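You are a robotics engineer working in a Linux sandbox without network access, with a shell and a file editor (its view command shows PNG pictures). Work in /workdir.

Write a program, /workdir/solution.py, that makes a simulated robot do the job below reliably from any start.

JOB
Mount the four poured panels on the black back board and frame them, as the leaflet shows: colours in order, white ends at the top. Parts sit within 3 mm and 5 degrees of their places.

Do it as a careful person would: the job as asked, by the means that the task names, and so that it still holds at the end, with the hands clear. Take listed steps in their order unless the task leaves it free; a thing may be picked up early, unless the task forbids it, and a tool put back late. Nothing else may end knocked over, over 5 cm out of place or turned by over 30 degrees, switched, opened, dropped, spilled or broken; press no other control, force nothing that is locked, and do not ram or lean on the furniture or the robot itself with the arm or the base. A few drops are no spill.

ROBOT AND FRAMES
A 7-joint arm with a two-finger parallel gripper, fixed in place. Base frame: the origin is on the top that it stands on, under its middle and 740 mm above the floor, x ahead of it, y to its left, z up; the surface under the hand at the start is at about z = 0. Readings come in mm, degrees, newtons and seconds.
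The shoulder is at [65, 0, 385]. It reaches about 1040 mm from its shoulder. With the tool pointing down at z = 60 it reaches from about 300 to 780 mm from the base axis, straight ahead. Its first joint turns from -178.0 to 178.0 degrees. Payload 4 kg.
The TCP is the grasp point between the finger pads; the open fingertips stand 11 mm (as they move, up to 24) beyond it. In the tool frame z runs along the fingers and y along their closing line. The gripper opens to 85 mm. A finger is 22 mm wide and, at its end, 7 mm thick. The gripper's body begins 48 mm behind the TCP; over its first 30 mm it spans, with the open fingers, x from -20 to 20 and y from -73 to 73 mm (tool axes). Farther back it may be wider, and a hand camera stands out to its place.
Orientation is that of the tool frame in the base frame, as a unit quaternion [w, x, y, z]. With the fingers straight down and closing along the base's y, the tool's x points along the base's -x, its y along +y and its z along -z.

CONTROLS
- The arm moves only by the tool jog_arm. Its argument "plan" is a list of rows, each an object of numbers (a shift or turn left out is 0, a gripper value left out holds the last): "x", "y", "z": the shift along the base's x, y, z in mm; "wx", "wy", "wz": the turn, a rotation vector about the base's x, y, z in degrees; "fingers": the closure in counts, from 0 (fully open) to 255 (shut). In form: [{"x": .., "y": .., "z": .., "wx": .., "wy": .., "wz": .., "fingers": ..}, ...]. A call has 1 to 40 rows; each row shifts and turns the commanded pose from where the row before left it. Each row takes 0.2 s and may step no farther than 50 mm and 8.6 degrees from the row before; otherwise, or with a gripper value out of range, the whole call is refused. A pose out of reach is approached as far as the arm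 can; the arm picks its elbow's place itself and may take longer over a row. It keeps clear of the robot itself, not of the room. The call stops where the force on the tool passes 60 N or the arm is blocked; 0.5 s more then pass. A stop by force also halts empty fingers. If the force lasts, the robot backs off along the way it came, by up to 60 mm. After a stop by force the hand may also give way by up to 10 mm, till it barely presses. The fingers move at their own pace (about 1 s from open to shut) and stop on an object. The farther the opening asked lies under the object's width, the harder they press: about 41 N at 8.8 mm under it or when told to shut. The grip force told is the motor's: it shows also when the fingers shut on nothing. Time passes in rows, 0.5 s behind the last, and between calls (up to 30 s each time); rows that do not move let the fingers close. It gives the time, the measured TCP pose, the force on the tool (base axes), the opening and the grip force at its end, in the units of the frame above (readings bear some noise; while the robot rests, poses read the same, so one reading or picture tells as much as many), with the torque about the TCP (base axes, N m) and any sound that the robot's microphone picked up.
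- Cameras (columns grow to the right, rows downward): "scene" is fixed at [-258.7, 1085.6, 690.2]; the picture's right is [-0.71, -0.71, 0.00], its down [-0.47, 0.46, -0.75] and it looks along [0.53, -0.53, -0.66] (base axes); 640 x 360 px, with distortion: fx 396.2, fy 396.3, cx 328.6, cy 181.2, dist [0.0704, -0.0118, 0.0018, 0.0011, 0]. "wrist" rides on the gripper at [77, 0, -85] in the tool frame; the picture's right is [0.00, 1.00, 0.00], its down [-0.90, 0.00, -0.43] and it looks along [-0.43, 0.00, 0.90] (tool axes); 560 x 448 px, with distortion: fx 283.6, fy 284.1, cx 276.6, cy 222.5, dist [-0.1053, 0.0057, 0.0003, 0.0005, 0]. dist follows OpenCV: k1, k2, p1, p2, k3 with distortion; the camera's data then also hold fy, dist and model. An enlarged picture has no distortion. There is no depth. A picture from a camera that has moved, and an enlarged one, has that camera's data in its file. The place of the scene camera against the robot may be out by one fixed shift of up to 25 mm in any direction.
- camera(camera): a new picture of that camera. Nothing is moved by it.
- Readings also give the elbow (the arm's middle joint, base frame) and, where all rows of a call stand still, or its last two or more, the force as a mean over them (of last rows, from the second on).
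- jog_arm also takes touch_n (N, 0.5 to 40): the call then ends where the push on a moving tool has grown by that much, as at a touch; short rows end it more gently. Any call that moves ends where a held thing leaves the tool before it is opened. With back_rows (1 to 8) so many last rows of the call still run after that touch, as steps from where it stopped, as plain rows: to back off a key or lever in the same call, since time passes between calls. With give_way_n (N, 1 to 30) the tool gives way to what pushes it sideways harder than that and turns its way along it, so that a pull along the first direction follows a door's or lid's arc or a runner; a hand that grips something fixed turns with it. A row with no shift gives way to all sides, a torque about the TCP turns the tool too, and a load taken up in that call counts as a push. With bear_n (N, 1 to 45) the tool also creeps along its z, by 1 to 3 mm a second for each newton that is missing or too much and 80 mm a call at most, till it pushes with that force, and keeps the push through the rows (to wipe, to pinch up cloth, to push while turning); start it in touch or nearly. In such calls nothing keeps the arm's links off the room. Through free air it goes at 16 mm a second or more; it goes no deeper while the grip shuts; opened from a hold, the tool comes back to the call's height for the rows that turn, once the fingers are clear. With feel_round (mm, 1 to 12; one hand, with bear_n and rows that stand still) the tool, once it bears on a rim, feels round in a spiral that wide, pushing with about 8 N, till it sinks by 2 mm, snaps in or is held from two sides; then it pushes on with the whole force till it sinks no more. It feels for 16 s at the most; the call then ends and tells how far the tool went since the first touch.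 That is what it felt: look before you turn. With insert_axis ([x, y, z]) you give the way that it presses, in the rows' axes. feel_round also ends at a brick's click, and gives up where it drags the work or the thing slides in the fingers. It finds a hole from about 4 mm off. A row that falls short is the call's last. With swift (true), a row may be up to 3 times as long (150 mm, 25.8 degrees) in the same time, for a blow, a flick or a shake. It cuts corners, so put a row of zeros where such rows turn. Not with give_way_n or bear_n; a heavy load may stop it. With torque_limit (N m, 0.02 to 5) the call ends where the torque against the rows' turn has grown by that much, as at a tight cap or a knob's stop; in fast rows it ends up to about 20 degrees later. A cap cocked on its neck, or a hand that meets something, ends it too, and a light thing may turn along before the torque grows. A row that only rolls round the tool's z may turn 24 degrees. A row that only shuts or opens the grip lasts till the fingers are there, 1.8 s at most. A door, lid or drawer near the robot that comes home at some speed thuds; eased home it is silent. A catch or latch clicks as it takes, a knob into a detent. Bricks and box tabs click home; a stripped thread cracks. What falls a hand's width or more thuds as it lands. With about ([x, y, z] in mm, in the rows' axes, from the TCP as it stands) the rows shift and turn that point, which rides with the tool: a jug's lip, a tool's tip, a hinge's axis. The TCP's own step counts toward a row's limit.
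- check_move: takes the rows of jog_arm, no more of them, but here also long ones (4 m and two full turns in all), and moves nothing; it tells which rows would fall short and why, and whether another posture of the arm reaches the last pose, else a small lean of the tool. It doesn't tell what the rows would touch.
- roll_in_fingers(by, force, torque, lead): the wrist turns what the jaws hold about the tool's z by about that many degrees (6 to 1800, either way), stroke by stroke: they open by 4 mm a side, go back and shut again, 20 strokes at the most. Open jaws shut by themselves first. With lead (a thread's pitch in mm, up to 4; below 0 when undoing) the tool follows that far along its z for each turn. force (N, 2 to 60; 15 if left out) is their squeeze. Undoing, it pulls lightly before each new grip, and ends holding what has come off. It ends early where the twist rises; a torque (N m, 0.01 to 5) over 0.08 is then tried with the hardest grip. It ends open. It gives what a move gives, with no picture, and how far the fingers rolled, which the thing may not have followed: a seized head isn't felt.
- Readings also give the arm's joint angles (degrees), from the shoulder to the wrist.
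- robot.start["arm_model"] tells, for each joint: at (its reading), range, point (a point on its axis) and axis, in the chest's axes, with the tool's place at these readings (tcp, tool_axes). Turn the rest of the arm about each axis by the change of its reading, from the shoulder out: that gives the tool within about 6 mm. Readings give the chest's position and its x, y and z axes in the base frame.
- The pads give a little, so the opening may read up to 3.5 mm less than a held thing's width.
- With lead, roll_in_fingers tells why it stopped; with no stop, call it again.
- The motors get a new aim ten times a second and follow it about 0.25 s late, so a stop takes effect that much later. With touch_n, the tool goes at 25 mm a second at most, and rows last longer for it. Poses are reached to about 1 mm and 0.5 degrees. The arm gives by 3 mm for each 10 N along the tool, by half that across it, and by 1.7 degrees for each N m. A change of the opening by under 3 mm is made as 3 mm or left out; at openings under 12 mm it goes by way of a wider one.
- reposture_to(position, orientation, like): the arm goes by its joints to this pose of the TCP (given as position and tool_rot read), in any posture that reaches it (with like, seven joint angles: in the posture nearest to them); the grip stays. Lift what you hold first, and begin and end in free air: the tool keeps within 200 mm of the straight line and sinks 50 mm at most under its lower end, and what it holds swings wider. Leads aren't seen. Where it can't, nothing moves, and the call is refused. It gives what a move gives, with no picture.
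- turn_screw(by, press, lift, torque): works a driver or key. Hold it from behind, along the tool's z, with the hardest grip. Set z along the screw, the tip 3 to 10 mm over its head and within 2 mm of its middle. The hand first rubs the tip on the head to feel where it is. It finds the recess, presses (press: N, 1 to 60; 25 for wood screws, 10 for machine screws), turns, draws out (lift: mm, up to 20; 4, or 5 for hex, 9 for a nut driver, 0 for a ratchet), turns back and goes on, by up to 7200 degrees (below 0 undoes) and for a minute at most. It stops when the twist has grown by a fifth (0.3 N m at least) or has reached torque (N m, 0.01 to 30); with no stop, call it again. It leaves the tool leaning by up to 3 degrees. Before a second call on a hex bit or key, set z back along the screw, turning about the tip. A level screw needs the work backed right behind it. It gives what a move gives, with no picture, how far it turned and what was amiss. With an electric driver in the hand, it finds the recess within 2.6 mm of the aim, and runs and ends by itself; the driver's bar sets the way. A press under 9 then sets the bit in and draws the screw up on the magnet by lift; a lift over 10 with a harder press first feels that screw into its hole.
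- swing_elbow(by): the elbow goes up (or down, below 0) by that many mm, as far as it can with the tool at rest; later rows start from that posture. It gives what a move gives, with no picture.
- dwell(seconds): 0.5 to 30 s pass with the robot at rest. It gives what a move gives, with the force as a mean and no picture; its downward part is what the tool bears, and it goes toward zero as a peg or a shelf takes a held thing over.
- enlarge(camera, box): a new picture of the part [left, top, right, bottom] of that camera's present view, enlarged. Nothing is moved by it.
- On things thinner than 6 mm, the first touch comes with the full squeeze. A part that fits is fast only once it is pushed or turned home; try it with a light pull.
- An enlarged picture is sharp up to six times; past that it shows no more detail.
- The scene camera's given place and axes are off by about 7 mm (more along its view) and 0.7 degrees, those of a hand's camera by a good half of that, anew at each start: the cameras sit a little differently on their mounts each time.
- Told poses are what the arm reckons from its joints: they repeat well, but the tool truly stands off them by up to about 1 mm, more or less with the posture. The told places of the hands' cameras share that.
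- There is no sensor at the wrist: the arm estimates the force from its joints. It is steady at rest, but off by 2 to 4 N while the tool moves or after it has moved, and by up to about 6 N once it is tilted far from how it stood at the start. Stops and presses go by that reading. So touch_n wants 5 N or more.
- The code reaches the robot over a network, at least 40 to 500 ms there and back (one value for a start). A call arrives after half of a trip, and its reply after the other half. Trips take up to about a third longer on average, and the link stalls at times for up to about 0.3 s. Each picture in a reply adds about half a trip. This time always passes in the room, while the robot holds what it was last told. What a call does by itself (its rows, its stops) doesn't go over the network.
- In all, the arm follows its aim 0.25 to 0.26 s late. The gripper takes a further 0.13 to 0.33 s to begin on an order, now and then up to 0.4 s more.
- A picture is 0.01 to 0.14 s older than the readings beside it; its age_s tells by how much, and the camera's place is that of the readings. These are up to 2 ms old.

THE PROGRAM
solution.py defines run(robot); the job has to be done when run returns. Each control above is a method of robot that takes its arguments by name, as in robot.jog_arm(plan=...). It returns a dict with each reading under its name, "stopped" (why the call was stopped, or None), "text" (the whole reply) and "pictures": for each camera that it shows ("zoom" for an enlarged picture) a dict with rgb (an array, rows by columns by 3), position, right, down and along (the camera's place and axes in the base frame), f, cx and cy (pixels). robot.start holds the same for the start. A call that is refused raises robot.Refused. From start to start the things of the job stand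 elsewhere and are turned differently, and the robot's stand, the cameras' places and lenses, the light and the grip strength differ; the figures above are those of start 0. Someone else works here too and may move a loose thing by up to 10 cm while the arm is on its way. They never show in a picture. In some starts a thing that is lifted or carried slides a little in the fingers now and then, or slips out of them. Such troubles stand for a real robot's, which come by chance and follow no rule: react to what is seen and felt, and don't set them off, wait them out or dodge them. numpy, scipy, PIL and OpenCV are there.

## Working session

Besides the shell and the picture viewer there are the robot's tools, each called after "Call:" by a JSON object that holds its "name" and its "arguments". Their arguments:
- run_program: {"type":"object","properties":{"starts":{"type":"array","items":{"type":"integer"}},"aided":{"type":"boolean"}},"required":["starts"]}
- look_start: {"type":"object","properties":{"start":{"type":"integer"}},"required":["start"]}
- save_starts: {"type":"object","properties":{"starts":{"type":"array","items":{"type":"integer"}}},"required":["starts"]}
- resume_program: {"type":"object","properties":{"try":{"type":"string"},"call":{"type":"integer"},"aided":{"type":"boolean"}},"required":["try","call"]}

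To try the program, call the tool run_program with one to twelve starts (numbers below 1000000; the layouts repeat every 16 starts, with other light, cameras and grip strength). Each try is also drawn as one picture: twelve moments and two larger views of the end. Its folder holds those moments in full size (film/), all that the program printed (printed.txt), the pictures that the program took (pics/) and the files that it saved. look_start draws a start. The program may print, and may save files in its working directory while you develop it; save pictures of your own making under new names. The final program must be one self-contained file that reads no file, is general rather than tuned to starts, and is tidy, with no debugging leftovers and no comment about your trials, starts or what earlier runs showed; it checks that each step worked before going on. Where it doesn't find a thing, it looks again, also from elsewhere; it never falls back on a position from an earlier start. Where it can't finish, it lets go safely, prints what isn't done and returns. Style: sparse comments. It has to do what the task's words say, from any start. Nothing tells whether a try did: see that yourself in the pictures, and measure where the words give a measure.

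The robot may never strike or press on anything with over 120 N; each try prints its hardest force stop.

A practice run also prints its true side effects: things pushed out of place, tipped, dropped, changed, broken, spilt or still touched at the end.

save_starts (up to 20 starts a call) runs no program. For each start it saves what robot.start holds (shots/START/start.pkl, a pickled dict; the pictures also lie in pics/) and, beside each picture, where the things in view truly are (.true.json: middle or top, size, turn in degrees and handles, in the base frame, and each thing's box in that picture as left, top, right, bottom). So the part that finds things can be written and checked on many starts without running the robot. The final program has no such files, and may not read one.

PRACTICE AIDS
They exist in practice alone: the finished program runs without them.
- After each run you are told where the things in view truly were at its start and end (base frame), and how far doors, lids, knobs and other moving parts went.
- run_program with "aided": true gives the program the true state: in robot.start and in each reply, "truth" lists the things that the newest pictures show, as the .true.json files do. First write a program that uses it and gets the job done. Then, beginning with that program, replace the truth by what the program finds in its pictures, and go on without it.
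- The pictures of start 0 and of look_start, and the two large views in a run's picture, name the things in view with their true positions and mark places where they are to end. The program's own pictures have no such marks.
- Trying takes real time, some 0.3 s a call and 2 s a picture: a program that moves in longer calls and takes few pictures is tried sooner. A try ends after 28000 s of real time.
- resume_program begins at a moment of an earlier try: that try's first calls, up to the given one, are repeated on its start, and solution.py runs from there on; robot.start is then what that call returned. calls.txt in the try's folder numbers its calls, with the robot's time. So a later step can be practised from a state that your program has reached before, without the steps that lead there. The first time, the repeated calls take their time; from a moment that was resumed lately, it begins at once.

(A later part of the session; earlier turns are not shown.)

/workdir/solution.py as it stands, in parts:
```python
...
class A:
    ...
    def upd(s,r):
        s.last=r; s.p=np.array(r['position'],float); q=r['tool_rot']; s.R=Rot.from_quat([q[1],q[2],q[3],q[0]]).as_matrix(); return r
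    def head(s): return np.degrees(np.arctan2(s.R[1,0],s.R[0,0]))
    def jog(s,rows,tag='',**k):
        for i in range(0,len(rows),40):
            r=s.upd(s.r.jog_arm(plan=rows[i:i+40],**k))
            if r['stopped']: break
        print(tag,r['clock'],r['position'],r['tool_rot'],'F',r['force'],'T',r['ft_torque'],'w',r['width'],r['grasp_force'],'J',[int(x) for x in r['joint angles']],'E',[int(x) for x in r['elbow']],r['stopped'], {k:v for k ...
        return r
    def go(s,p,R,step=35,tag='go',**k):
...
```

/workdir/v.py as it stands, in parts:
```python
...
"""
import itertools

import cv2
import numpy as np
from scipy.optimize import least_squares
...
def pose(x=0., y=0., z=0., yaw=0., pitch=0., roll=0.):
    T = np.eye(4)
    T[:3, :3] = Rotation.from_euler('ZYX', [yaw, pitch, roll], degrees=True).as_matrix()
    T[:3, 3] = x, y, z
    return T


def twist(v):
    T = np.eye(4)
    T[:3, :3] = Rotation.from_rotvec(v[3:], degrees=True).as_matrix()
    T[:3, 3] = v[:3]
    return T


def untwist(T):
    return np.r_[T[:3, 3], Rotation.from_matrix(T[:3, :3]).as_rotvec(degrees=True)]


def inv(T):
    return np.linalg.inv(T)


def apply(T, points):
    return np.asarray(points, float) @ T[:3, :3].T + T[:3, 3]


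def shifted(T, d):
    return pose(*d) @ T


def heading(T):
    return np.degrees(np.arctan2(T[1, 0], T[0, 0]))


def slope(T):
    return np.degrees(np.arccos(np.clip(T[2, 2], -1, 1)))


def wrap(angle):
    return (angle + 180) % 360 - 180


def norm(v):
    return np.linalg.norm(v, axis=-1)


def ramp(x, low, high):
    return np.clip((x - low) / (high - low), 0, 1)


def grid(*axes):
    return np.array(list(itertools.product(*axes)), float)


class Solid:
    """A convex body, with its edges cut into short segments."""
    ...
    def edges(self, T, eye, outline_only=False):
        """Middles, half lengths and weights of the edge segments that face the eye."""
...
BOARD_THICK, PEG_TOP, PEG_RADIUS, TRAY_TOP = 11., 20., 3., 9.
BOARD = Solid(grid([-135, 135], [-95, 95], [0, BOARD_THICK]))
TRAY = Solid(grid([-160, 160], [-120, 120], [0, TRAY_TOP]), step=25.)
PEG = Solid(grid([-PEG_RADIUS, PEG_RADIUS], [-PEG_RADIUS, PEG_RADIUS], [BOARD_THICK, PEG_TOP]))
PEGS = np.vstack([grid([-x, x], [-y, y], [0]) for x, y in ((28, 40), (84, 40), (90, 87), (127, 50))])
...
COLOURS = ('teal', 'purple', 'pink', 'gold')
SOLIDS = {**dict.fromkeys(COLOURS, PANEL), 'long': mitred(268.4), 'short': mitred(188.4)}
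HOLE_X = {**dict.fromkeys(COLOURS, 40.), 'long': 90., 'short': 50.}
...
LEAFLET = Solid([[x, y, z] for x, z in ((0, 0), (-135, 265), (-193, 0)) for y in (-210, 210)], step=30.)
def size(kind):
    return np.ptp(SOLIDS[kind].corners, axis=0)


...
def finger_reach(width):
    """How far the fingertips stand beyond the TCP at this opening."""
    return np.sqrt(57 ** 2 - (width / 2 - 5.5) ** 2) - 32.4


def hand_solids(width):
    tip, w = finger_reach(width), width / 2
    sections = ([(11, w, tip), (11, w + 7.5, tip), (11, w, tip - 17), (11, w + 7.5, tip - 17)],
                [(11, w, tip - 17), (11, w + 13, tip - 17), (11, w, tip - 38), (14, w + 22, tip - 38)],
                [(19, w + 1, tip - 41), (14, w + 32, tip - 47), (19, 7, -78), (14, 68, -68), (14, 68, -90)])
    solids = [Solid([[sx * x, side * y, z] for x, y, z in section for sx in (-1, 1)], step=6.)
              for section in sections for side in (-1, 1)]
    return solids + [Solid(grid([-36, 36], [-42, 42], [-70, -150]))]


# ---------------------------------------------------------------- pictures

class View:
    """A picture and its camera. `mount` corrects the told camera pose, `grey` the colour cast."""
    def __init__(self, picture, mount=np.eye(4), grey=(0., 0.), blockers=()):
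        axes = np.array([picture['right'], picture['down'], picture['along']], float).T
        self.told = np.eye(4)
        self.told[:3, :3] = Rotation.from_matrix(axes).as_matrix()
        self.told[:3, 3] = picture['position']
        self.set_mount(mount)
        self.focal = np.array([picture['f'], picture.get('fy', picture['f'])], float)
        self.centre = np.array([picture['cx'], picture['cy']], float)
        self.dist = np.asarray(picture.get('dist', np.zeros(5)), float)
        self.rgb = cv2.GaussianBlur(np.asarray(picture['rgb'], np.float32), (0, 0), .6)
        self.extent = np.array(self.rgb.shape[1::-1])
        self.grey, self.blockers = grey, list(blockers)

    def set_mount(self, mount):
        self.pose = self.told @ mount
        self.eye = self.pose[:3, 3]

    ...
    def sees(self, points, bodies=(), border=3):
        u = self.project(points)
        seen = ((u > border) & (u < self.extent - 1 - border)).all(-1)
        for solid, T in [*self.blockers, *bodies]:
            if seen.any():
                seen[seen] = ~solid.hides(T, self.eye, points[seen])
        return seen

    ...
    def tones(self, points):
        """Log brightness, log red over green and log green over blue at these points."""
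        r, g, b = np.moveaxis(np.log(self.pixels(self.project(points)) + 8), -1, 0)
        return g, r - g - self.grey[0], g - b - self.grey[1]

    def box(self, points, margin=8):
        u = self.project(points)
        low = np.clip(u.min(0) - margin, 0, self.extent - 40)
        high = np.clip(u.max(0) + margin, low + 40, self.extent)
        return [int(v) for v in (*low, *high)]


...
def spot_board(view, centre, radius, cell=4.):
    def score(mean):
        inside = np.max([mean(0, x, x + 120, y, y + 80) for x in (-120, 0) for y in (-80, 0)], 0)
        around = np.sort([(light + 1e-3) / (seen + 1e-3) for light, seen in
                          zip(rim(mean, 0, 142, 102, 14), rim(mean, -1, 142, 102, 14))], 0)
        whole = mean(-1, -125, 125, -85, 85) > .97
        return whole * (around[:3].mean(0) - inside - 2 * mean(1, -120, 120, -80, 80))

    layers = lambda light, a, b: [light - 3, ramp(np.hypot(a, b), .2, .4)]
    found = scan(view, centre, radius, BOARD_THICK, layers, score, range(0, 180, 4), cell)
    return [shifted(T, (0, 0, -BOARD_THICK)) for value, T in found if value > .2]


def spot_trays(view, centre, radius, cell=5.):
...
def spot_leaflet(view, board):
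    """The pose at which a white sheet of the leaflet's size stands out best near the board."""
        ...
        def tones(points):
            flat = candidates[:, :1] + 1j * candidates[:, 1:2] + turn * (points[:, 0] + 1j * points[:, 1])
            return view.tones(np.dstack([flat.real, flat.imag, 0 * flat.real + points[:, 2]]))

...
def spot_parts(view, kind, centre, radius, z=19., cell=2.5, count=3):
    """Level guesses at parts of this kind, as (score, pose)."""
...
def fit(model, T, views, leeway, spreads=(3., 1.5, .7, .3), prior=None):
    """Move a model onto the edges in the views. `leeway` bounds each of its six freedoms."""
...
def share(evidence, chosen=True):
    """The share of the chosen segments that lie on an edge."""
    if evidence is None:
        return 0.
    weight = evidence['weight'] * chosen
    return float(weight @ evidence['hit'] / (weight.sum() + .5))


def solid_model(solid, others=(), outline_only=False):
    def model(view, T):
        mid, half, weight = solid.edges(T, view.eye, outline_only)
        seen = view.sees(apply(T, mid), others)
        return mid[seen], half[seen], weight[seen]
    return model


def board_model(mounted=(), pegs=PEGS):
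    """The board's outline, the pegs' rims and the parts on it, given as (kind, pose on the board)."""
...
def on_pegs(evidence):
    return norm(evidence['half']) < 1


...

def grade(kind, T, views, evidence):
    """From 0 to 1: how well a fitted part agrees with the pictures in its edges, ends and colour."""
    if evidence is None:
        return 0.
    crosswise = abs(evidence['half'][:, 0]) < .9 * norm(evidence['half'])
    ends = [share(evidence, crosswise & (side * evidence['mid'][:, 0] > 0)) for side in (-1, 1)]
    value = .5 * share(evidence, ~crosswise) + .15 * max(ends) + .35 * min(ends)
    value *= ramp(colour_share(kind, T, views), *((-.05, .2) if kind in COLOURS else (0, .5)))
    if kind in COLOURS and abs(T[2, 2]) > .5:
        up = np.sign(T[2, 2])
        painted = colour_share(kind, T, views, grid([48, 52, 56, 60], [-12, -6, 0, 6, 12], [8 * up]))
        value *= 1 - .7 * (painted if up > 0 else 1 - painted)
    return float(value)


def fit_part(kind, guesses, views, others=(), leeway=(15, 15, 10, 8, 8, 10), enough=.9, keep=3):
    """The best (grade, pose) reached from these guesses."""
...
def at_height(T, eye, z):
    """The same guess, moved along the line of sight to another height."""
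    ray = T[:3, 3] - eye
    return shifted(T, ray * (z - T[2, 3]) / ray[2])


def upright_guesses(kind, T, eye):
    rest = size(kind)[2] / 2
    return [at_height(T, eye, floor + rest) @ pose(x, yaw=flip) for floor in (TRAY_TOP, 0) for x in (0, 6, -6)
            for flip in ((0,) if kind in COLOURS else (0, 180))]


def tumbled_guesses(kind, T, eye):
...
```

View /workdir/t1.png

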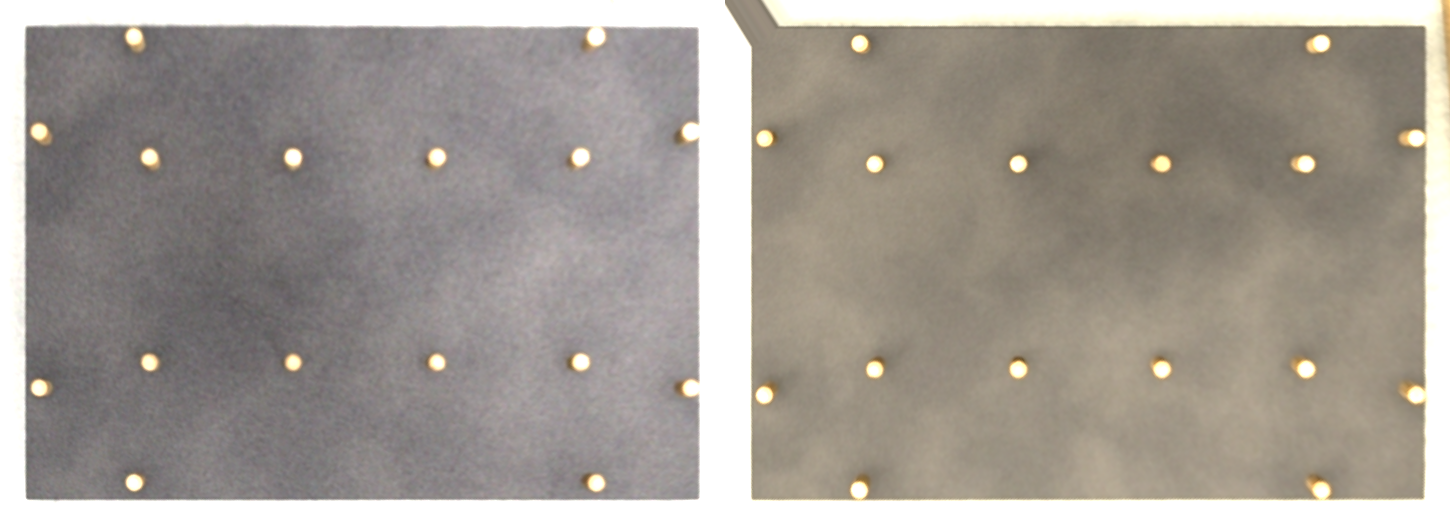

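```bash
cd /workdir
cat > r.py <<'E'


# ---------------------------------------------------------------- moving the arm

UPPER_ARM, FOREARM, HAND_LENGTH = 421., 314., 309.5
NEAR, FAR = 275., 703.  # distances from shoulder to wrist at which the arm tracks well
CAMERA = np.array([77., 0., -85.])
# Balls (x, y, z, radius) around the hand, its camera and the wrist.
HAND_BALLS = np.array([[0, 30, 0, 26], [0, -30, 0, 26], [0, 42, -58, 34], [0, -42, -58, 34], [0, 0, -115, 50],
                       [77, 22, -100, 33], [77, -22, -100, 33], [0, 0, -185, 72], [0, 0, -250, 55], [0, 0, -310, 62]])


class Trouble(Exception):
    """A step did not work; the part in question has to be looked for anew."""


def tool_pose(position, turn, lean=(0., 0.)):
    return twist(np.r_[position, lean, 0]) @ pose(yaw=turn, roll=180)


def lean_of(T):
    return 180 - slope(T)


def turn_of(T):
    """The heading that the tool's x would have with its lean taken out."""
    return np.degrees(np.arctan2(T[1, 0] + T[0, 1], T[0, 0] - T[1, 1]))


def difference(A, B):
    """Shift and turn from pose A to pose B, in the base axes."""
    return np.r_[B[:3, 3] - A[:3, 3], untwist(B @ inv(A))[3:]]


class Arm:
    def __init__(self, robot):
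        self.robot = robot
        joints = robot.start['arm_model']['point']
        self.shoulder = np.add(robot.start['chest position'], [*joints[0][:2], joints[1][2]])
        self.read(robot.start)

    def read(self, reply):
        self.tool = np.eye(4)
        self.tool[:3, :3] = Rotation.from_quat(np.roll(reply['tool_rot'], -1)).as_matrix()
        self.tool[:3, 3] = reply['position']
        self.width, self.force = reply['width'], np.array(reply['force'])
        self.joints = reply['joint angles']
        return reply['stopped']

    def wrist(self, T):
        return T[:3, 3] - HAND_LENGTH * T[:3, 2] - self.shoulder

    def bearing(self, point):
        return np.degrees(np.arctan2(point[1] - self.shoulder[1], point[0] - self.shoulder[0]))

    def slack(self, T):
        """How far the wrist is inside its good range."""
        stretch = norm(self.wrist(T))
        return min(FAR - stretch, stretch - NEAR)

    def roll(self, T):
        return wrap(turn_of(T) - self.bearing(self.wrist(T) + self.shoulder))

    def bend(self, T):
        """The wrist's bend below the line of the forearm, with the elbow up."""
        w = self.wrist(T)
        stretch, out = norm(w), w[:2] / norm(w[:2])
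        corner = np.arccos(np.clip((stretch ** 2 + FOREARM ** 2 - UPPER_ARM ** 2) / (2 * stretch * FOREARM), -1, 1))
        return np.degrees(np.arcsin(w[2] / stretch) - corner - np.arctan2(T[2, 2], T[:2, 2] @ out))

    def path(self, goal, step, bulge=np.zeros(3), window=(0., 1.)):
        """Poses on the way to a goal; the wrist takes the way round that keeps it off its end stops."""
        start = self.tool
        wound = self.joints[6] + wrap(self.roll(start) - self.joints[6])
        yaw = self.roll(goal) - wound
        yaw += wrap(turn_of(goal) - turn_of(start) - yaw)
        rest = untwist(inv(start) @ pose(yaw=-yaw) @ goal)[3:]
        shift = goal[:3, 3] - start[:3, 3]
        count = int(max((norm(shift) + 2 * norm(bulge)) / step, (abs(yaw) / np.ptp(window) + norm(rest)) / 8)) + 1
        poses = []
        for s in np.arange(1, count + 1) / count:
            T = pose(yaw=yaw * ramp(s, *window)) @ start @ twist(np.r_[0, 0, 0, rest * s])
            T[:3, 3] = start[:3, 3] + shift * s + bulge * min(1, 1.6 * np.sin(np.pi * s))
            poses.append(T)
        return poses

    def jog(self, rows, **options):
        """Run rows; tell whether a touch ended them."""
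        for first in range(0, len(rows), 40):
            stopped = self.read(self.robot.jog_arm(plan=rows[first:first + 40], **options))
            if stopped and 'touch_n' in options and 'as much as was asked' in stopped:
                return True
            if stopped:
                raise Trouble(stopped)
        return False

    def follow(self, poses, step, **options):
        rows = []
        for A, B in zip([self.tool, *poses], poses):
            d = difference(A, B)
            count = int(max(norm(d[:3]) / min(49, 1.5 * step), norm(d[3:]) / 8.5)) + 1
            rows += [dict(zip(('x', 'y', 'z', 'wx', 'wy', 'wz'), map(float, d / count)))] * count
        return self.jog(rows + [{}], **options)

    def glide(self, goal, step=25., **options):
        return self.follow(self.path(goal, step), step, **options)

    def lift(self, by, step=20.):
        self.glide(shifted(self.tool, (0, 0, by)), step)

    def open_to(self, width):
        self.jog([{'fingers': int(np.clip(round((85.2 - width) / .335), 0, 255))}])


# ---------------------------------------------------------------- the job

Part = namedtuple('Part', 'kind pose')
Grasp = namedtuple('Grasp', 'hold opening final')  # `hold` is the tool's pose on the part

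# The board's y points to the top of the picture.
SLOTS = [Part(kind, pose(x, 0, BOARD_THICK + 8, 90)) for kind, x in zip(COLOURS, (-84, -28, 28, 84))]
SLOTS += [Part('long', pose(yaw=yaw) @ pose(0, 87, BOARD_THICK + 11)) for yaw in (0, 180)]
SLOTS += [Part('short', pose(yaw=yaw) @ pose(0, 127, BOARD_THICK + 11)) for yaw in (90, -90)]
PEG_LENGTH = PEG_TOP - BOARD_THICK


def corners(kind, T):
    return apply(T, SOLIDS[kind].corners)


def quarter_turns(T):
    """By how many quarter turns a part is rolled about its length."""
    return round(np.degrees(np.arctan2(T[2, 1], T[2, 2])) / 90) % 4


def section(kind, T):
    """Width and height of a part as it lies."""
    return size(kind)[1:][::-1 if quarter_turns(T) % 2 else 1]


def overlap(a, b):
    return min(SOLIDS[p.kind].distance(p.pose, q.pose[:3, 3]) for p, q in ((a, b), (b, a))) < 1


def locate_board(view, centre, radius, cell=4.):
    """The pose of the board-like thing whose outline fits best, or None."""
    fits = [fit(solid_model(BOARD, outline_only=True), guess, [view], [20, 20, .01, .01, .01, 10], (8, 5, 3, 2, 1))
            for guess in spot_board(view, centre, radius, cell) if norm(guess[:2, 3]) > 280]
    T, evidence = max(fits, key=lambda f: share(f[1]), default=(None, None))
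    log('locate_board', [(U[:2, 3], round(heading(U)), round(share(e), 2)) for U, e in fits])  #DEV
    return T if share(evidence) > .5 else None


def board_grey(view, board):
    points = apply(board, grid(range(-110, 111, 10), range(-70, 71, 10), [BOARD_THICK]))
    _, a, b = view.tones(points[view.sees(points)])
    return view.grey[0] + np.median(a), view.grey[1] + np.median(b)


class Job:
    def __init__(self, robot):
        self.robot, self.arm = robot, Arm(robot)
        self.mount, self.grey = np.eye(4), (0., 0.)
        self.board, self.leaflet, self.trays = None, None, []
        self.loose = []  # poses in the base frame
        self.mounted = []  # poses on the board
        self.held = None  # pose in the tool frame
        self.last_seen = None

    # ------------------------------------------------------------ pictures

    def hand(self):
        return [(solid, self.arm.tool) for solid in hand_solids(self.arm.width)]

    def scene_view(self):
        return View(self.robot.camera(camera='scene')['pictures']['scene'], blockers=self.hand())

    def wrist_view(self, box=None):
        if box is None:
            picture = self.robot.camera(camera='wrist')['pictures']['wrist']
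        else:
            picture = self.robot.enlarge(camera='wrist', box=box)['pictures']['zoom']
        return View(picture, self.mount, self.grey, self.hand())

    def look_at(self, point, distance, roll=0.):
        """Bring the wrist camera over a point, leaning the hand no more than the reach asks."""
        bearing = self.arm.bearing(point)
        options = []
        for turn, lean, nearer in grid([roll, 0], range(0, 51, 5), [0, 40, 80]):
            T = tool_pose(np.zeros(3), bearing + turn, -lean * pose(yaw=bearing)[:2, 1])
            T[:3, 3] = point - T[:3, :3] @ (CAMERA + (distance - nearer) * np.array([-.17, 0, .985]))
            cost = abs(turn - roll) + lean + nearer / 2 + 5 * max(0, -self.margin(T)) + 5 * max(0, 100 - T[2, 3])
            options.append((cost, T))
        self.travel(min(options, key=lambda option: option[0])[1])
        return self.wrist_view()

    # ------------------------------------------------------------ keeping clear

    def on_board(self):
        return [Part(kind, self.board @ place) for kind, place in self.mounted]

    def bodies(self, but=None):
        return [(SOLIDS[part.kind], part.pose) for part in self.on_board() + self.loose if part is not but]

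    def margin(self, T, load=None):
        """How much room a tool pose leaves to the leaflet and to the end of the reach."""
        room = self.arm.slack(T)
        if self.leaflet is not None:
            room = min(room, (LEAFLET.distance(self.leaflet, apply(T, HAND_BALLS[:, :3])) - HAND_BALLS[:, 3]).min() - 18)
            if load:
                room = min(room, LEAFLET.distance(self.leaflet, corners(load.kind, T @ load.pose)).min() - 25)
        return room

    def clearance(self, points, but=None):
        """The points' least distance from the table and from all that lies on it."""
        things = self.bodies(but) + [(TRAY, T) for T in self.trays] + [(BOARD, self.board)]
        if BOARD.distance(self.board, points).min() < 20:
            things += [(PEG, self.board @ pose(*at)) for at in PEGS]
        return min(points[:, 2].min(), *(solid.distance(T, points).min() for solid, T in things))

    def travel(self, goal):
        """Go to a pose by the shortest way that keeps the hand and its load off the leaflet."""
        step = 28. if self.held else 40.
        away = np.zeros(3) if self.leaflet is None else self.leaflet[:3, 0]
        wanted = min(0, self.margin(self.arm.tool, self.held), self.margin(goal, self.held)) - 8
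        best = None
        for out, rise in sorted(grid([0, 35, 70, 120], [0, 60, 130, 220]), key=lambda b: b[0] + b[1] * (3 if self.held else .6)):
            for window in ((0, 1), (0, .55), (.45, 1)):
                poses = self.arm.path(goal, step, out * away + [0, 0, rise], window)
                room = min(self.margin(T, self.held) for T in poses)
                if best is None or room > best[0] + 3:
                    best = room, poses
                    how = out, rise, window  #DEV
                if room > wanted:
                    break
            if best[0] > wanted:
                break
        log('travel room %.0f' % best[0], how)  #DEV
        self.arm.follow(best[1], step)

    def carrying_height(self):
        return max([PEG_TOP] + [corners(*part)[:, 2].max() for part in self.on_board() + self.loose]) + 10

    def rise(self, height):
        if self.arm.tool[2, 3] < height - 5:
            goal = shifted(self.arm.tool, (0, 0, height - self.arm.tool[2, 3]))
            inward = -pose(yaw=self.arm.bearing(goal[:3, 3]))[:3, 0]
            self.arm.glide(shifted(goal, inward * max(0, norm(self.arm.wrist(goal)) - FAR - 10) * 1.3), 35.)

    # ------------------------------------------------------------ the board and its surroundings

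    def get_bearings(self):
        """Find the board, calibrate the wrist camera on it and note where the trays and the leaflet stand."""
        scene = self.scene_view()
        self.rise(310)
        for bearing in (None, 45, 10, 80, -25, 115, -60):
            if bearing is None:
                guess = locate_board(scene, (400, 330), 520, 5.)
            else:
                point = self.arm.shoulder * [1, 1, 0] + 520 * pose(yaw=bearing)[:3, 0]
                guess = locate_board(self.look_at(point, 440), point, 300)
                scene = self.scene_view()
            if guess is not None:
                self.board = guess
                self.read_scene(scene)
                if self.calibrate():
                    break
        else:
            raise Trouble('the back board was not found')
        if self.board[:2, 1] @ (self.board[:2, 3] - scene.eye[:2]) < 0:
            self.board = self.board @ pose(yaw=180)
        self.read_scene(scene)
        if self.leaflet is None or len(self.trays) < 2:
            self.read_scene(self.scene_view())
        log('board', self.board[:2, 3], heading(self.board), 'mount', untwist(self.mount), 'grey', self.grey)  #DEV

    def read_scene(self, scene):
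        seen = locate_board(scene, self.board[:2, 3], 220, 5.)
        if seen is not None and norm(self.board[:2, 3] - seen[:2, 3]) < 50:
            scene.set_mount(inv(scene.told) @ shifted(scene.pose, self.board[:3, 3] - seen[:3, 3]))
        scene.grey = board_grey(scene, self.board)
        value, leaflet = spot_leaflet(scene, self.board)
        if value > .13:
            self.leaflet = leaflet
        self.trays = max(spot_trays(scene, self.board[:2, 3], 560), self.trays, key=len)
        log('leaflet %.2f' % value, leaflet[:2, 3], heading(leaflet), 'trays', [T[:2, 3] for T in self.trays])  #DEV

    def calibrate(self):
        side = np.sign(self.arm.joints[6]) or 1
        self.mount = np.eye(4)
        views, fits = [], []
        for roll, distance in ((100 * side, 380), (0, 330), (-90 * side, 270), (0, 240)):
            view = self.look_at(self.board[:3, 3], distance, roll)
            seen = locate_board(view, self.board[:2, 3], 280, 3.)
            if seen is None and not views:
                return False
            self.board = self.board if seen is None else seen
            view = self.wrist_view(view.box(apply(self.board, BOARD.corners)))
            T, _ = fit(board_model(), self.board, [view], [20, 20, .1, .01, .01, 10], (5, 3, 2))
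            T, evidence = fit(board_model(), T, [view], [10, 10, 10, 2, 2, 3], (2, 1, .5, .3))
            log('cal view', share(evidence, on_pegs(evidence)), share(evidence))  #DEV
            if evidence is not None and share(evidence, on_pegs(evidence)) > .5:
                views.append(view)
                fits.append((T, evidence))
        if len(views) < 3:
            return False
        fits = [(T, e) if abs(wrap(heading(T) - heading(fits[0][0]))) < 90 else
                fit(board_model(), T @ pose(yaw=180), [view], [10, 10, 10, 2, 2, 3], (.5, .3)) for view, (T, e) in zip(views, fits)]
        mount, board, error = calibrate(views, fits)
        log('cal error', error)  #DEV
        if error > .25:
            return False
        self.mount, self.board, self.grey = mount, board, board_grey(views[1], board)
        return True

    def fit_board(self, view, guess, spreads=(2., 1., .5, .3)):
        """The board as this view shows it, or None."""
        T, evidence = fit(board_model(self.mounted), guess, [view], [4, 4, .5, .1, .1, 2], spreads)
        if evidence is not None:  #DEV
            log('fit_board', untwist(inv(self.board) @ T), 'share %.2f pegs %.2f n %d' % (share(evidence), share(evidence, on_pegs(evidence)), len(evidence['mid'])))  #DEV
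        if share(evidence) > .55:
            self.board = pose(*T[:2, 3], 0, heading(T))
            return T

    # ------------------------------------------------------------ finding loose parts

    def missing(self, kind):
        return sum(slot.kind == kind for slot in SLOTS) - sum(part.kind == kind for part in self.mounted)

    def take_stock(self, view, centre, kinds, tumbled=False):
        """Bring the list of loose parts up to date with what a view shows around a point."""
        found = []
        for kind in kinds:
            for _, guess in spot_parts(view, kind, centre, 250, count=2 if kind in COLOURS else 5):
                if any(overlap(Part(kind, guess), part) for part in self.on_board()) and not tumbled:
                    continue
                guesses = upright_guesses(kind, guess, view.eye) + (tumbled_guesses(kind, guess, view.eye) if tumbled else [])
                value, T = fit_part(kind, guesses, [view], enough=.7)
                found.append((value, Part(kind, T)))
        log('stock', [(p.kind, round(v, 2), p.pose[:3, 3].round()) for v, p in found if v > .2])  #DEV
        fresh = []
        for value, part in sorted(found, key=lambda f: -f[0]):
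            if value > .35 and not any(overlap(part, other) for other in fresh + self.on_board()):
                fresh.append(part)
        unseen = [part for part in self.loose if not any(overlap(part, other) for other in fresh) and
                  (part.kind not in kinds or norm(part.pose[:2, 3] - centre[:2]) > 150)]
        self.loose = []
        for part in fresh + unseen:
            if sum(other.kind == part.kind for other in self.loose) < self.missing(part.kind):
                self.loose.append(part)

    def survey(self, point, tumbled=()):
        point = np.r_[point[:2], 15.]
        view = self.look_at(point, 380)
        self.take_stock(view, point, [kind for kind in SOLIDS if self.missing(kind) and kind not in tumbled])
        if tumbled:
            self.take_stock(view, point, tumbled, True)
        return view

    def hiding_places(self):
        yield from [] if self.last_seen is None else [self.last_seen]
        yield from sorted((T[:3, 3] for T in self.trays), key=lambda point: norm(point - self.arm.tool[:3, 3]))
        yield self.board[:3, 3]
        for angle in range(0, 360, 45):
            point = self.board[:3, 3] + 300 * pose(yaw=angle)[:3, 0]
            if 300 < norm((point - self.arm.shoulder)[:2]) < 860:
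                yield point

    def find(self, kind):
        """A loose part of this kind, fitted in a close view, and that view."""
        def nearest():
            return min((part for part in self.loose if part.kind == kind), default=None,
                       key=lambda part: norm((part.pose[:3, 3] - self.arm.shoulder)[:2]))

        for place in itertools.chain([None], self.hiding_places()):
            if place is not None:
                self.survey(place, [kind])
            for _ in range(2):
                part = nearest()
                if part is None:
                    break
                self.last_seen = part.pose[:3, 3]
                view = self.look_at(part.pose[:3, 3], 340 if kind == 'long' else 280)
                family = COLOURS if kind in COLOURS else ('long', 'short')
                self.take_stock(view, part.pose[:3, 3], [k for k in family if self.missing(k)])
                part = min((p for p in self.loose + [part] if p.kind == kind), key=lambda p: norm(p.pose[:3, 3] - self.last_seen) + 150 * (p is part))
                close = self.wrist_view(view.box(corners(*part), 14))
                others = self.bodies(part)
                value, T = fit_part(kind, [part.pose] + upright_guesses(kind, part.pose, close.eye), [close], others, enough=.75)
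                if value < .6:
                    value, T = max((value, T), fit_part(kind, tumbled_guesses(kind, part.pose, close.eye), [close], others), key=lambda f: f[0])
                log('find', kind, 'grade %.2f' % value, T[:3, 3], 'yaw %.1f slope %.1f' % (heading(T), slope(T)))  #DEV
                self.loose = [other for other in self.loose if other is not part]
                if value > .55:
                    return Part(kind, T), close
        raise Trouble('the part was not found')

    # ------------------------------------------------------------ picking up

    def plan_grasp(self, part, slot):
        """A grasp from which the part can be mounted, else one good enough to bring it nearer."""
        kind, T = part
        half = size(kind)[0] / 2
        width, height = section(kind, T)
        lying = pose(roll=-90 * quarter_turns(T))
        middle = 35 if kind == 'long' else 0
        flips, gaps = (0, 180), (3, 5.5)
        plain = grid(flips, middle + np.array([0, -12, 12, -24, 24]), [0, -5, 5, -10, 10, -15, 15], [0], [0], gaps)
        rolls = [0, -4, 4, -8, 8] if kind in COLOURS else [0, -5, 5, -10, 10, -15, 15]
        skews = [0, -10, 10, -20, 20, -30, 30] if kind in COLOURS else [0]
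        awkward = grid(flips, np.linspace(-1, 1, 7) * min(half - 20, 90), range(-10, 51, 10), rolls, skews, [2.5])
        for final, choices in ((True, plain), (False, awkward)):
            options = []
            for flip, along, pitch, roll, skew, gap in choices:
                hold = lying @ pose(yaw=flip) @ pose(along, yaw=skew) @ pose(roll=180 + roll) @ pose(pitch=pitch)
                opening = min(85, width + 15 + .9 * abs(skew) + .3 * abs(roll))
                tips = grid([-11, 11], [-opening / 2 - 7.5, opening / 2 + 7.5], [0]) @ (inv(lying) @ hold)[2, :3]
                hold = lying @ pose(z=gap - height / 2 - tips.min()) @ inv(lying) @ hold @ pose(z=-finger_reach(width))
                tool = T @ hold
                if self.arm.slack(tool) < (0 if final else -10):
                    continue
                rolled = abs(self.arm.roll(tool))
                cost = abs(pitch) * (1 if final else .5) + 2 * abs(roll) + 1.5 * abs(skew) + .35 * abs(along - middle * final) + 3 * gap
                cost += 2 * max(0, 3 - self.arm.slack(tool))
                if final:
                    placed = self.board @ slot.pose @ hold
                    rolled = max(rolled, abs(self.arm.roll(placed)))
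                    cost += 3 * max(0, 5 - self.margin(placed))
                options.append((cost + .05 * rolled + max(0, rolled - 135), hold, opening))
                options[-1] += ((flip, along, pitch, roll, skew, gap),)  #DEV
            for option in sorted(options, key=lambda option: option[0])[:150]:
                for opening in (option[2], option[2] - 7):
                    tool = T @ option[1]
                    points = apply(tool, hand_skin(round(opening)))
                    if self.margin(tool) > -12 and self.clearance(points) > 1.5:
                        log('grasp', final, option[3], 'opening', opening, 'cost %.0f slack %.0f roll %.0f margin %.0f' % (option[0], self.arm.slack(tool), self.arm.roll(tool), self.margin(tool)))  #DEV
                        return Grasp(option[1], opening, final)
        raise Trouble('no grasp reaches the part')

    def settle(self, kind, T, views):
        """Refit a part that lies flat, with the height of the top under it given."""
        rest = section(kind, T)[1] / 2
        lying = T @ pose(roll=-90 * quarter_turns(T))
        for floor in (0, TRAY_TOP):
            if slope(lying) < 4 and abs(T[2, 3] - rest - floor) < 3:
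                flat = at_height(pose(*T[:3, 3], heading(T), 0, 90 * quarter_turns(T)), views[-1].eye, floor + rest)
                leeway = [5, 5, .3, .3, .3, 3] if quarter_turns(T) % 2 == 0 else [5, .3, 5, .3, 3, .3]
                return fit(solid_model(SOLIDS[kind], self.bodies()), flat, views, leeway, (1., .5, .3))[0]
        return T

    def pick(self, part, view, slot):
        """Take up a part; tell whether it is held as mounting needs it."""
        kind, T = part
        T = self.settle(kind, T, [view])
        grasp = self.plan_grasp(Part(kind, T), slot)
        closing = (T @ grasp.hold)[:3, 1]
        up = np.array([0, 0, 1.]) - closing[2] * closing
        self.travel(shifted(T @ grasp.hold, 85 * up))
        self.arm.open_to(grasp.opening)
        views = [view, self.wrist_view()]
        model = solid_model(SOLIDS[kind], self.bodies())
        U, evidence = fit(model, T, views, (10, 10, 8, 6, 6, 6), (2., 1., .5, .3))
        log('hover', untwist(inv(T) @ U), 'share %.2f %.2f' % (share(evidence, evidence['view'] == 0), share(evidence, evidence['view'] == 1)))  #DEV
        if evidence is None or share(evidence, evidence['view'] == 1) < .4:
            self.loose.append(part)
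            raise Trouble('the part has been moved')
        T = self.settle(kind, U, views)
        goal = T @ grasp.hold
        self.arm.glide(shifted(goal, 22 * up))
        if self.arm.glide(goal, 5., touch_n=8):
            self.loose.append(Part(kind, T))
            raise Trouble('the fingers met something')
        log('at grasp', untwist(inv(goal) @ self.arm.tool))  #DEV
        self.arm.open_to(0)
        width = section(kind, T)[0]
        if not width - 4 < self.arm.width < (width + 2.5 if grasp.final else grasp.opening - 3):
            self.arm.open_to(grasp.opening)
            self.loose.append(Part(kind, T))
            raise Trouble('the fingers did not close on the part')
        self.held = Part(kind, inv(self.arm.tool) @ T)
        if grasp.final:
            self.held = Part(kind, inv(grasp.hold))
        self.arm.lift(max(15, self.carrying_height() - corners(kind, T)[:, 2].min()), 10.)
        self.check_hold(self.wrist_view(), grasp.final)
        return grasp.final

    def check_hold(self, view, square=True):
        """Measure how the part sits in the fingers."""
        kind, grip = self.held
        expected = self.arm.tool @ grip
        model = solid_model(SOLIDS[kind])
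        leeway = (6, 1.5, 3, .7, 4, 1) if square else (8, 8, 6, 10, 10, 15)
        fits = []
        for x, z, pitch in [(0, 0, 0), *grid([0, -7, 7], [0, -4], [0, -6, 6])]:
            T, evidence = fit(model, expected @ pose(x, 0, z, pitch=pitch), [view], leeway, (2., 1., .5, .3, .2))
            fits.append((end_to_end(evidence), T))
            if fits[-1][0] > .7:
                break
        value, T = max(fits, key=lambda f: f[0])
        log('hold %.2f' % value, len(fits), untwist(inv(expected) @ T), 'grip', untwist(inv(self.arm.tool) @ T @ pose(roll=180))[:3])  #DEV
        if value > .4:
            self.held = Part(kind, inv(self.arm.tool) @ T)
        view.blockers.append((SOLIDS[kind], self.arm.tool @ self.held.pose))
        return value > .4

    # ------------------------------------------------------------ putting down

    def set_down(self):
        """Lay the held part on a free spot of a tray where the upright hand reaches it."""
        kind, grip = self.held
        now = self.arm.tool @ grip
        level = pose(roll=90 * quarter_turns(now))
        rest = TRAY_TOP + section(kind, now)[1] / 2
        options = []
        for tray in self.trays:
            for x, y, yaw in grid(range(-140, 141, 20), range(-100, 101, 20), range(0, 360, 15)):
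                T = tray @ pose(x, y, rest, yaw) @ level
                overhang = (abs(apply(inv(tray), corners(kind, T))[:, :2]) - [150, 110]).max()
                tool = T @ inv(grip)
                if overhang < (0 if kind in COLOURS else 25) and self.arm.slack(tool) > 0:
                    cost = .05 * norm(T[:3, 3] - now[:3, 3]) + .1 * abs(wrap(heading(T) - heading(now))) + .3 * max(0, overhang)
                    cost += max(0, 25 - self.arm.bend(tool)) + max(0, abs(self.arm.roll(tool)) - 120)
                    cost += max(0, 25 - self.arm.slack(tool_pose(T[:3, 3] + [0, 0, 16], 0)))
                    options.append((cost, T))
        for cost, T in sorted(options, key=lambda option: option[0]):
            skin = apply(T, SOLIDS[kind].skin)
            if all(solid.distance(U, skin).min() > 22 for solid, U in self.bodies()) and self.margin(T @ inv(grip), self.held) > 0:
                break
        else:
            raise Trouble('there is no free spot for the part')
        log('set_down cost %.0f' % cost, T[:3, 3], heading(T))  #DEV
        self.travel(shifted(T, (0, 0, self.carrying_height() - TRAY_TOP)) @ inv(grip))
        self.check_hold(self.wrist_view(), False)
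        self.lower()

    def lower(self):
        """Lower the held part until it rests on something, and let go."""
        kind, grip = self.held
        skin = apply(self.arm.tool @ grip, SOLIDS[kind].skin)
        free = self.clearance(skin)
        if free > 8:
            self.arm.lift(6 - free, 10.)
        self.arm.glide(shifted(self.arm.tool, (0, 0, -skin[:, 2].min() - 3)), 2., touch_n=6)
        self.let_go(self.arm.width + 14)

    def let_go(self, opening):
        part = Part(self.held.kind, self.arm.tool @ self.held.pose)
        self.held, self.last_seen = None, part.pose[:3, 3]
        self.loose.append(part)
        self.arm.open_to(opening)
        self.rise(110)

    # ------------------------------------------------------------ mounting

    def sight(self):
        """Measure the held part and the board in one picture."""
        view = self.wrist_view()
        seen = self.check_hold(view)
        board = self.fit_board(view, self.board)
        if board is None or not seen:
            raise Trouble('the board or the part is not where it was')
        return board

    def line_up(self, slot, offset):
        """Bring the holes over their pegs, short of them by an offset in the part's axes."""
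        holes = grid([-HOLE_X[slot.kind], HOLE_X[slot.kind]], [0], [0])
        for _ in range(5):
            goal = self.sight() @ slot.pose @ pose(*offset)
            miss = apply(goal, holes) - apply(self.arm.tool @ self.held.pose, holes)
            log('miss', miss.ravel())  #DEV
            if norm(miss[:, :2]).max() < .4 and abs(miss[:, 2]).max() < 1:
                return
            self.arm.glide(goal @ inv(self.held.pose), 8.)

    def height_over(self, slot):
        return (inv(self.board @ slot.pose) @ self.arm.tool @ self.held.pose)[2, 3]

    def mount_part(self, slot):
        kind = slot.kind
        over = lambda out, up: self.board @ slot.pose @ pose(0, out, up) @ inv(self.held.pose)
        self.travel(over(0 if kind in COLOURS else 22, self.carrying_height() - BOARD_THICK))
        self.sight()
        out = 2.5 if kind == 'short' else 0
        self.arm.glide(over(out, self.height_over(slot)))
        self.arm.glide(over(out, PEG_LENGTH + 3), 6.)
        for attempt in range(3):
            self.line_up(slot, (0, 0, PEG_LENGTH + 2.5))
            for force in (6, 12, 20):
                touched = self.arm.glide(shifted(self.arm.tool, (0, 0, -self.height_over(slot) - 6)), 1.5, touch_n=force)
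                log('push', force, touched, 'height %.1f' % self.height_over(slot))  #DEV
                if self.height_over(slot) < 1.2:
                    break
            if self.height_over(slot) < 5:
                break
            self.arm.lift(PEG_LENGTH + 3 - self.height_over(slot), 4.)
        else:
            raise Trouble('the part does not go onto its pegs')
        self.arm.open_to(self.arm.width + 6)
        self.held = None
        self.mounted.append(slot)
        self.rise(110)

    def check_mounted(self, slot):
        view = self.look_at((self.board @ slot.pose)[:3, 3], 260)
        board = self.fit_board(view, self.board)
        T, evidence = fit(solid_model(SOLIDS[slot.kind], [b for b in self.bodies()[:len(self.mounted) - 1]]), self.board @ slot.pose, [view], (3, 3, 5, 2, 3, 2), (2., 1., .5, .3))
        log('mounted', slot.kind, untwist(inv(self.board @ slot.pose) @ T), 'share %.2f' % share(evidence))  #DEV

    # ------------------------------------------------------------ the whole

    def recover(self):
        if self.held and self.arm.width > 8:
            self.lower()
        elif self.held:
            self.let_go(60)
        self.rise(110)

    def do(self, slot):
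        for _ in range(4):
            try:
                self.rise(110)
                self.arm.open_to(85)
                if self.pick(*self.find(slot.kind), slot):
                    self.mount_part(slot)
                    self.check_mounted(slot)
                    return
                self.set_down()
            except Trouble as trouble:
                log('TROUBLE', trouble)  #DEV
                self.recover()


def run(robot):
    job = Job(robot)
    job.get_bearings()
    for tray in sorted(job.trays, key=lambda T: job.arm.bearing(T[:3, 3])):
        job.survey(tray[:3, 3])
    for slot in SLOTS:
        log('=====', slot.kind)  #DEV
        job.do(slot)
    job.rise(250)
E
python3 - <<'E'
import re
s=open('/workdir/v.py').read()
s=s.replace("import itertools\n","import itertools\nfrom collections import namedtuple\nfrom functools import lru_cache\n")
s=s.replace("def hand_solids(width):\n","@lru_cache(maxsize=None)\ndef hand_solids(width):\n")
s=s.replace("""    return solids + [Solid(grid([-36, 36], [-42, 42], [-70, -150]))]
""","""    return solids + [Solid(grid([-36, 36], [-42, 42], [-70, -150]))]


def hand_skin(width):
    return np.vstack([solid.skin for solid in hand_solids(width)])
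""")
s=s.replace("""def grade(kind, T, views, evidence):
    \"\"\"From 0 to 1: how well a fitted part agrees with the pictures in its edges, ends and colour.\"\"\"
    if evidence is None:
        return 0.
""","""def end_to_end(evidence):
    \"\"\"From 0 to 1: how well the sides of a part and its better end lie on edges.\"\"\"
    if evidence is None:
        return 0.
    crosswise = abs(evidence['half'][:, 0]) < .9 * norm(evidence['half'])
    return .6 * share(evidence, ~crosswise) + .4 * share(evidence, crosswise)


def grade(kind, T, views, evidence):
    \"\"\"From 0 to 1: how well a fitted part agrees with the pictures in its edges, ends and colour.\"\"\"
    if evidence is None:
        return 0.
""")
s=s.replace("score, range(0, 180, 4), cell)\n","score, range(0, 180, 4), cell, count=6)\n")
open('/workdir/v.py','w').write(s)
E
cat > dev.py <<'E'


# ---- dev only
import pickle, traceback, time as _time
np.set_printoptions(precision=2, suppress=True, linewidth=200)
_LOG = None
def log(*a):
    def f(x):
        if isinstance(x, (float, np.floating)): return '%.2f' % x
        if isinstance(x, (list, tuple)): return '(' + ', '.join(f(y) for y in x) + ')'
        return str(x)
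    print(*[f(x) for x in a], file=_LOG, flush=True)
class _Rec:
    def __init__(s, robot):
        s._r = robot; s.start = robot.start; s.Refused = robot.Refused; s.calls = [('start', {}, s._strip(robot.start))]; s.t = _time.process_time()
    def _strip(s, r):
        r = dict(r); r.pop('text', None)
        if r.get('pictures'): r['pictures'] = {k: dict(p, rgb=cv2.imencode('.png', np.asarray(p['rgb']))[1]) for k, p in r['pictures'].items()}
        return r
    def __getattr__(s, name):
        def call(**k):
            r = getattr(s._r, name)(**k); s.calls.append((name, k, s._strip(r)))
            if 'position' in r and name != 'check_move':
                extra = {a: b for a, b in r.items() if a not in ('stopped', 'text', 'clock', 'position', 'tool_rot', 'force', 'ft_torque', 'width', 'grasp_force', 'joint angles', 'elbow', "joints allow a turn about the tool's z of", 'chest position', 'chest axes', 'truth', 'pictures', 'mean force')}
                log('   #%d' % (len(s.calls) - 1), name[:3], len(k.get('plan', [])), {a: b for a, b in k.items() if a != 'plan'} or '', 't', r['clock'], str(r['position']), 'F', str(r['force']), 'w', r['width'], r['grasp_force'], 'J', str([int(x) for x in r['joint angles']]), 'Ez', int(r['elbow'][2]), (r['stopped'] or '')[:90], extra or '')
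            else: log('   #%d' % (len(s.calls) - 1), name, k.get('box', k.get('camera')))
            return r
        return call
_run = run
def run(robot):
    global _LOG
    _LOG = open('log.txt', 'w'); rec = _Rec(robot)
    try: _run(rec)
    except Exception:
        log(traceback.format_exc()); print(traceback.format_exc()[-600:])
    finally:
        log('cpu', _time.process_time() - rec.t); pickle.dump(rec.calls, open('rec.pkl', 'wb'))
E
cat > build.sh <<'E'
#!/bin/bash
cd /workdir
if [ "$1" = final ]; then cat v.py r.py | grep -v '#DEV$' > solution.py; else cat v.py r.py dev.py > solution.py; fi
python3 -m py_compile solution.py && wc -l solution.py
E
chmod +x build.sh
sed -i 's/hand_solids(self.arm.width)/hand_solids(round(self.arm.width))/' r.py
./build.sh
cat > t.py <<'E'
exec(open('solution.py').read())
import sys,json,glob
_LOG=sys.stdout
for y,p,r in((30,20,10),(-150,40,-8),(100,0,0)):
    T=tool_pose([0,0,0],y,(p,r)); print(turn_of(T),lean_of(T))
for s in range(16):
    d=pickle.load(open(f'shots/{s}/start.pkl','rb'))
    class R: start=d
    j=Job(R); v=View(d['pictures']['scene'],blockers=j.hand())
    b=[t for t in json.load(open(f'shots/{s}/pics/000_scene.true.json'))['things'] if 'black' in t['name']][0]
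    print(s,b['centre'],end=' '); T=locate_board(v,(400,330),520,5.)
E
python3 t.py
```

```text
1272 solution.py
29.999999999999996 22.36067977499789
-150.0 40.79215610874229
100.0 0.0
0 [287.0, 504.0, 10.0] locate_board (([280.04 494.77], 98, 0.83), ([272.92 545.47], 98, 0.55), ([279.8  458.98], 0, 0.32))
1 [305.0, 527.0, 10.0] locate_board (([334.49 549.83], -2, 0.98), ([334.47 549.83], -2, 0.98), ([374.7  588.89], 89, 0.64), ([280.11 589.88], 89, 0.59))
2 [495.0, 123.0, 10.0] locate_board (([493.64 131.96], 134, 0.92), ([478.53 209.25], 44, 0.40), ([509.99 138.88], 124, 0.44), ([549.59 134.81], 43, 0.44), ([494.14 158.68], 147, 0.33))
3 [405.0, 350.0, 10.0] locate_board (([392.58 333.97], 166, 0.97), ([439.45 322.66], 166, 0.57), ([437.41 300.81], 86, 0.34), ([347.73 315.01], 77, 0.35), ([392.58 333.97], 166, 0.97), ([392.57 333.98], -14, 0.97))
4 [503.0, 280.0, 10.0] locate_board (([488.21 265.38], 85, 0.95), ([504.09 332.79], 177, 0.35), ([492.65 205.69], 1, 0.39), ([490.57 294.65], 86, 0.66), ([498.65 241.46], 61, 0.28), ([488.2  265.38], 85, 0.95))
5 [474.0, 213.0, 10.0] locate_board (([465.41 193.91], 178, 0.79), ([419.68 199.8 ], 88, 0.46), ([502.62 192.44], 178, 0.65), ([461.11 211.36], 166, 0.29), ([506.18 199.28], 88, 0.43), ([440.66 199.19], 28, 0.31))
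6 [492.0, 202.0, 10.0] locate_board (([469.15 187.62], 33, 0.97), ([443.14 152.72], 122, 0.44), ([469.15 187.62], 33, 0.97), ([512.75 223.4 ], 129, 0.24), ([469.13 187.61], 33, 0.97))
7 [310.0, 470.0, 10.0] locate_board (([305.92 475.32], 1, 0.84), ([359.32 462.29], 88, 0.37), ([240.28 454.59], 75, 0.24))
8 [311.0, 447.0, 10.0] locate_board (([313.38 459.27], 5, 0.97), ([288.33 457.11], 5, 0.69), ([341.96 456.16], 87, 0.33))
9 [303.0, 450.0, 10.0] locate_board (([286.09 447.73], 3, 0.98), ([248.34 405.35], 93, 0.53), ([286.09 447.73], 3, 0.98), ([328.14 409.63], 93, 0.53))
10 [504.0, 290.0, 10.0] locate_board (([506.36 273.67], 159, 0.98), ([506.36 273.68], 159, 0.98), ([466.82 282.77], 69, 0.40), ([568.89 255.1 ], 77, 0.23))
11 [444.0, 294.0, 10.0] locate_board (([457.43 267.96], 93, 0.96), ([458.37 244.47], 92, 0.70), ([485.07 329.37], -7, 0.34), ([456.41 292.7 ], 92, 0.69), ([477.79 190.57], -2, 0.40))
12 [370.0, 340.0, 10.0] locate_board (([386.19 355.38], 89, 0.85), ([386.69 387.84], 90, 0.60), ([368.67 312.68], -1, 0.35), ([404.18 423.9 ], -176, 0.32), ([434.14 353.62], 89, 0.49), ([345.85 423.91], 1, 0.53))
13 [309.0, 471.0, 10.0] locate_board (([344.04 473.89], 97, 0.77), ([330.3  513.89], 7, 0.40), ([337.9  429.25], 6, 0.39))
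14 [518.0, 161.0, 10.0] locate_board (([520.39 141.94], 20, 0.96), ([478.58 140.38], 110, 0.34), ([520.39 141.93], 20, 0.96), ([557.4  157.26], 109, 0.14), ([506.24 181.63], 20, 0.40))
15 [395.0, 277.0, 10.0] locate_board (([393.04 278.86], 0, 0.98), ([466.27 278.43], 0, 0.64), ([351.38 260.21], 90, 0.43), ([506.34 262.68], 90, 0.50), ([393.15 229.34], 0, 0.57), ([393.05 278.86], 0, 0.98))
```

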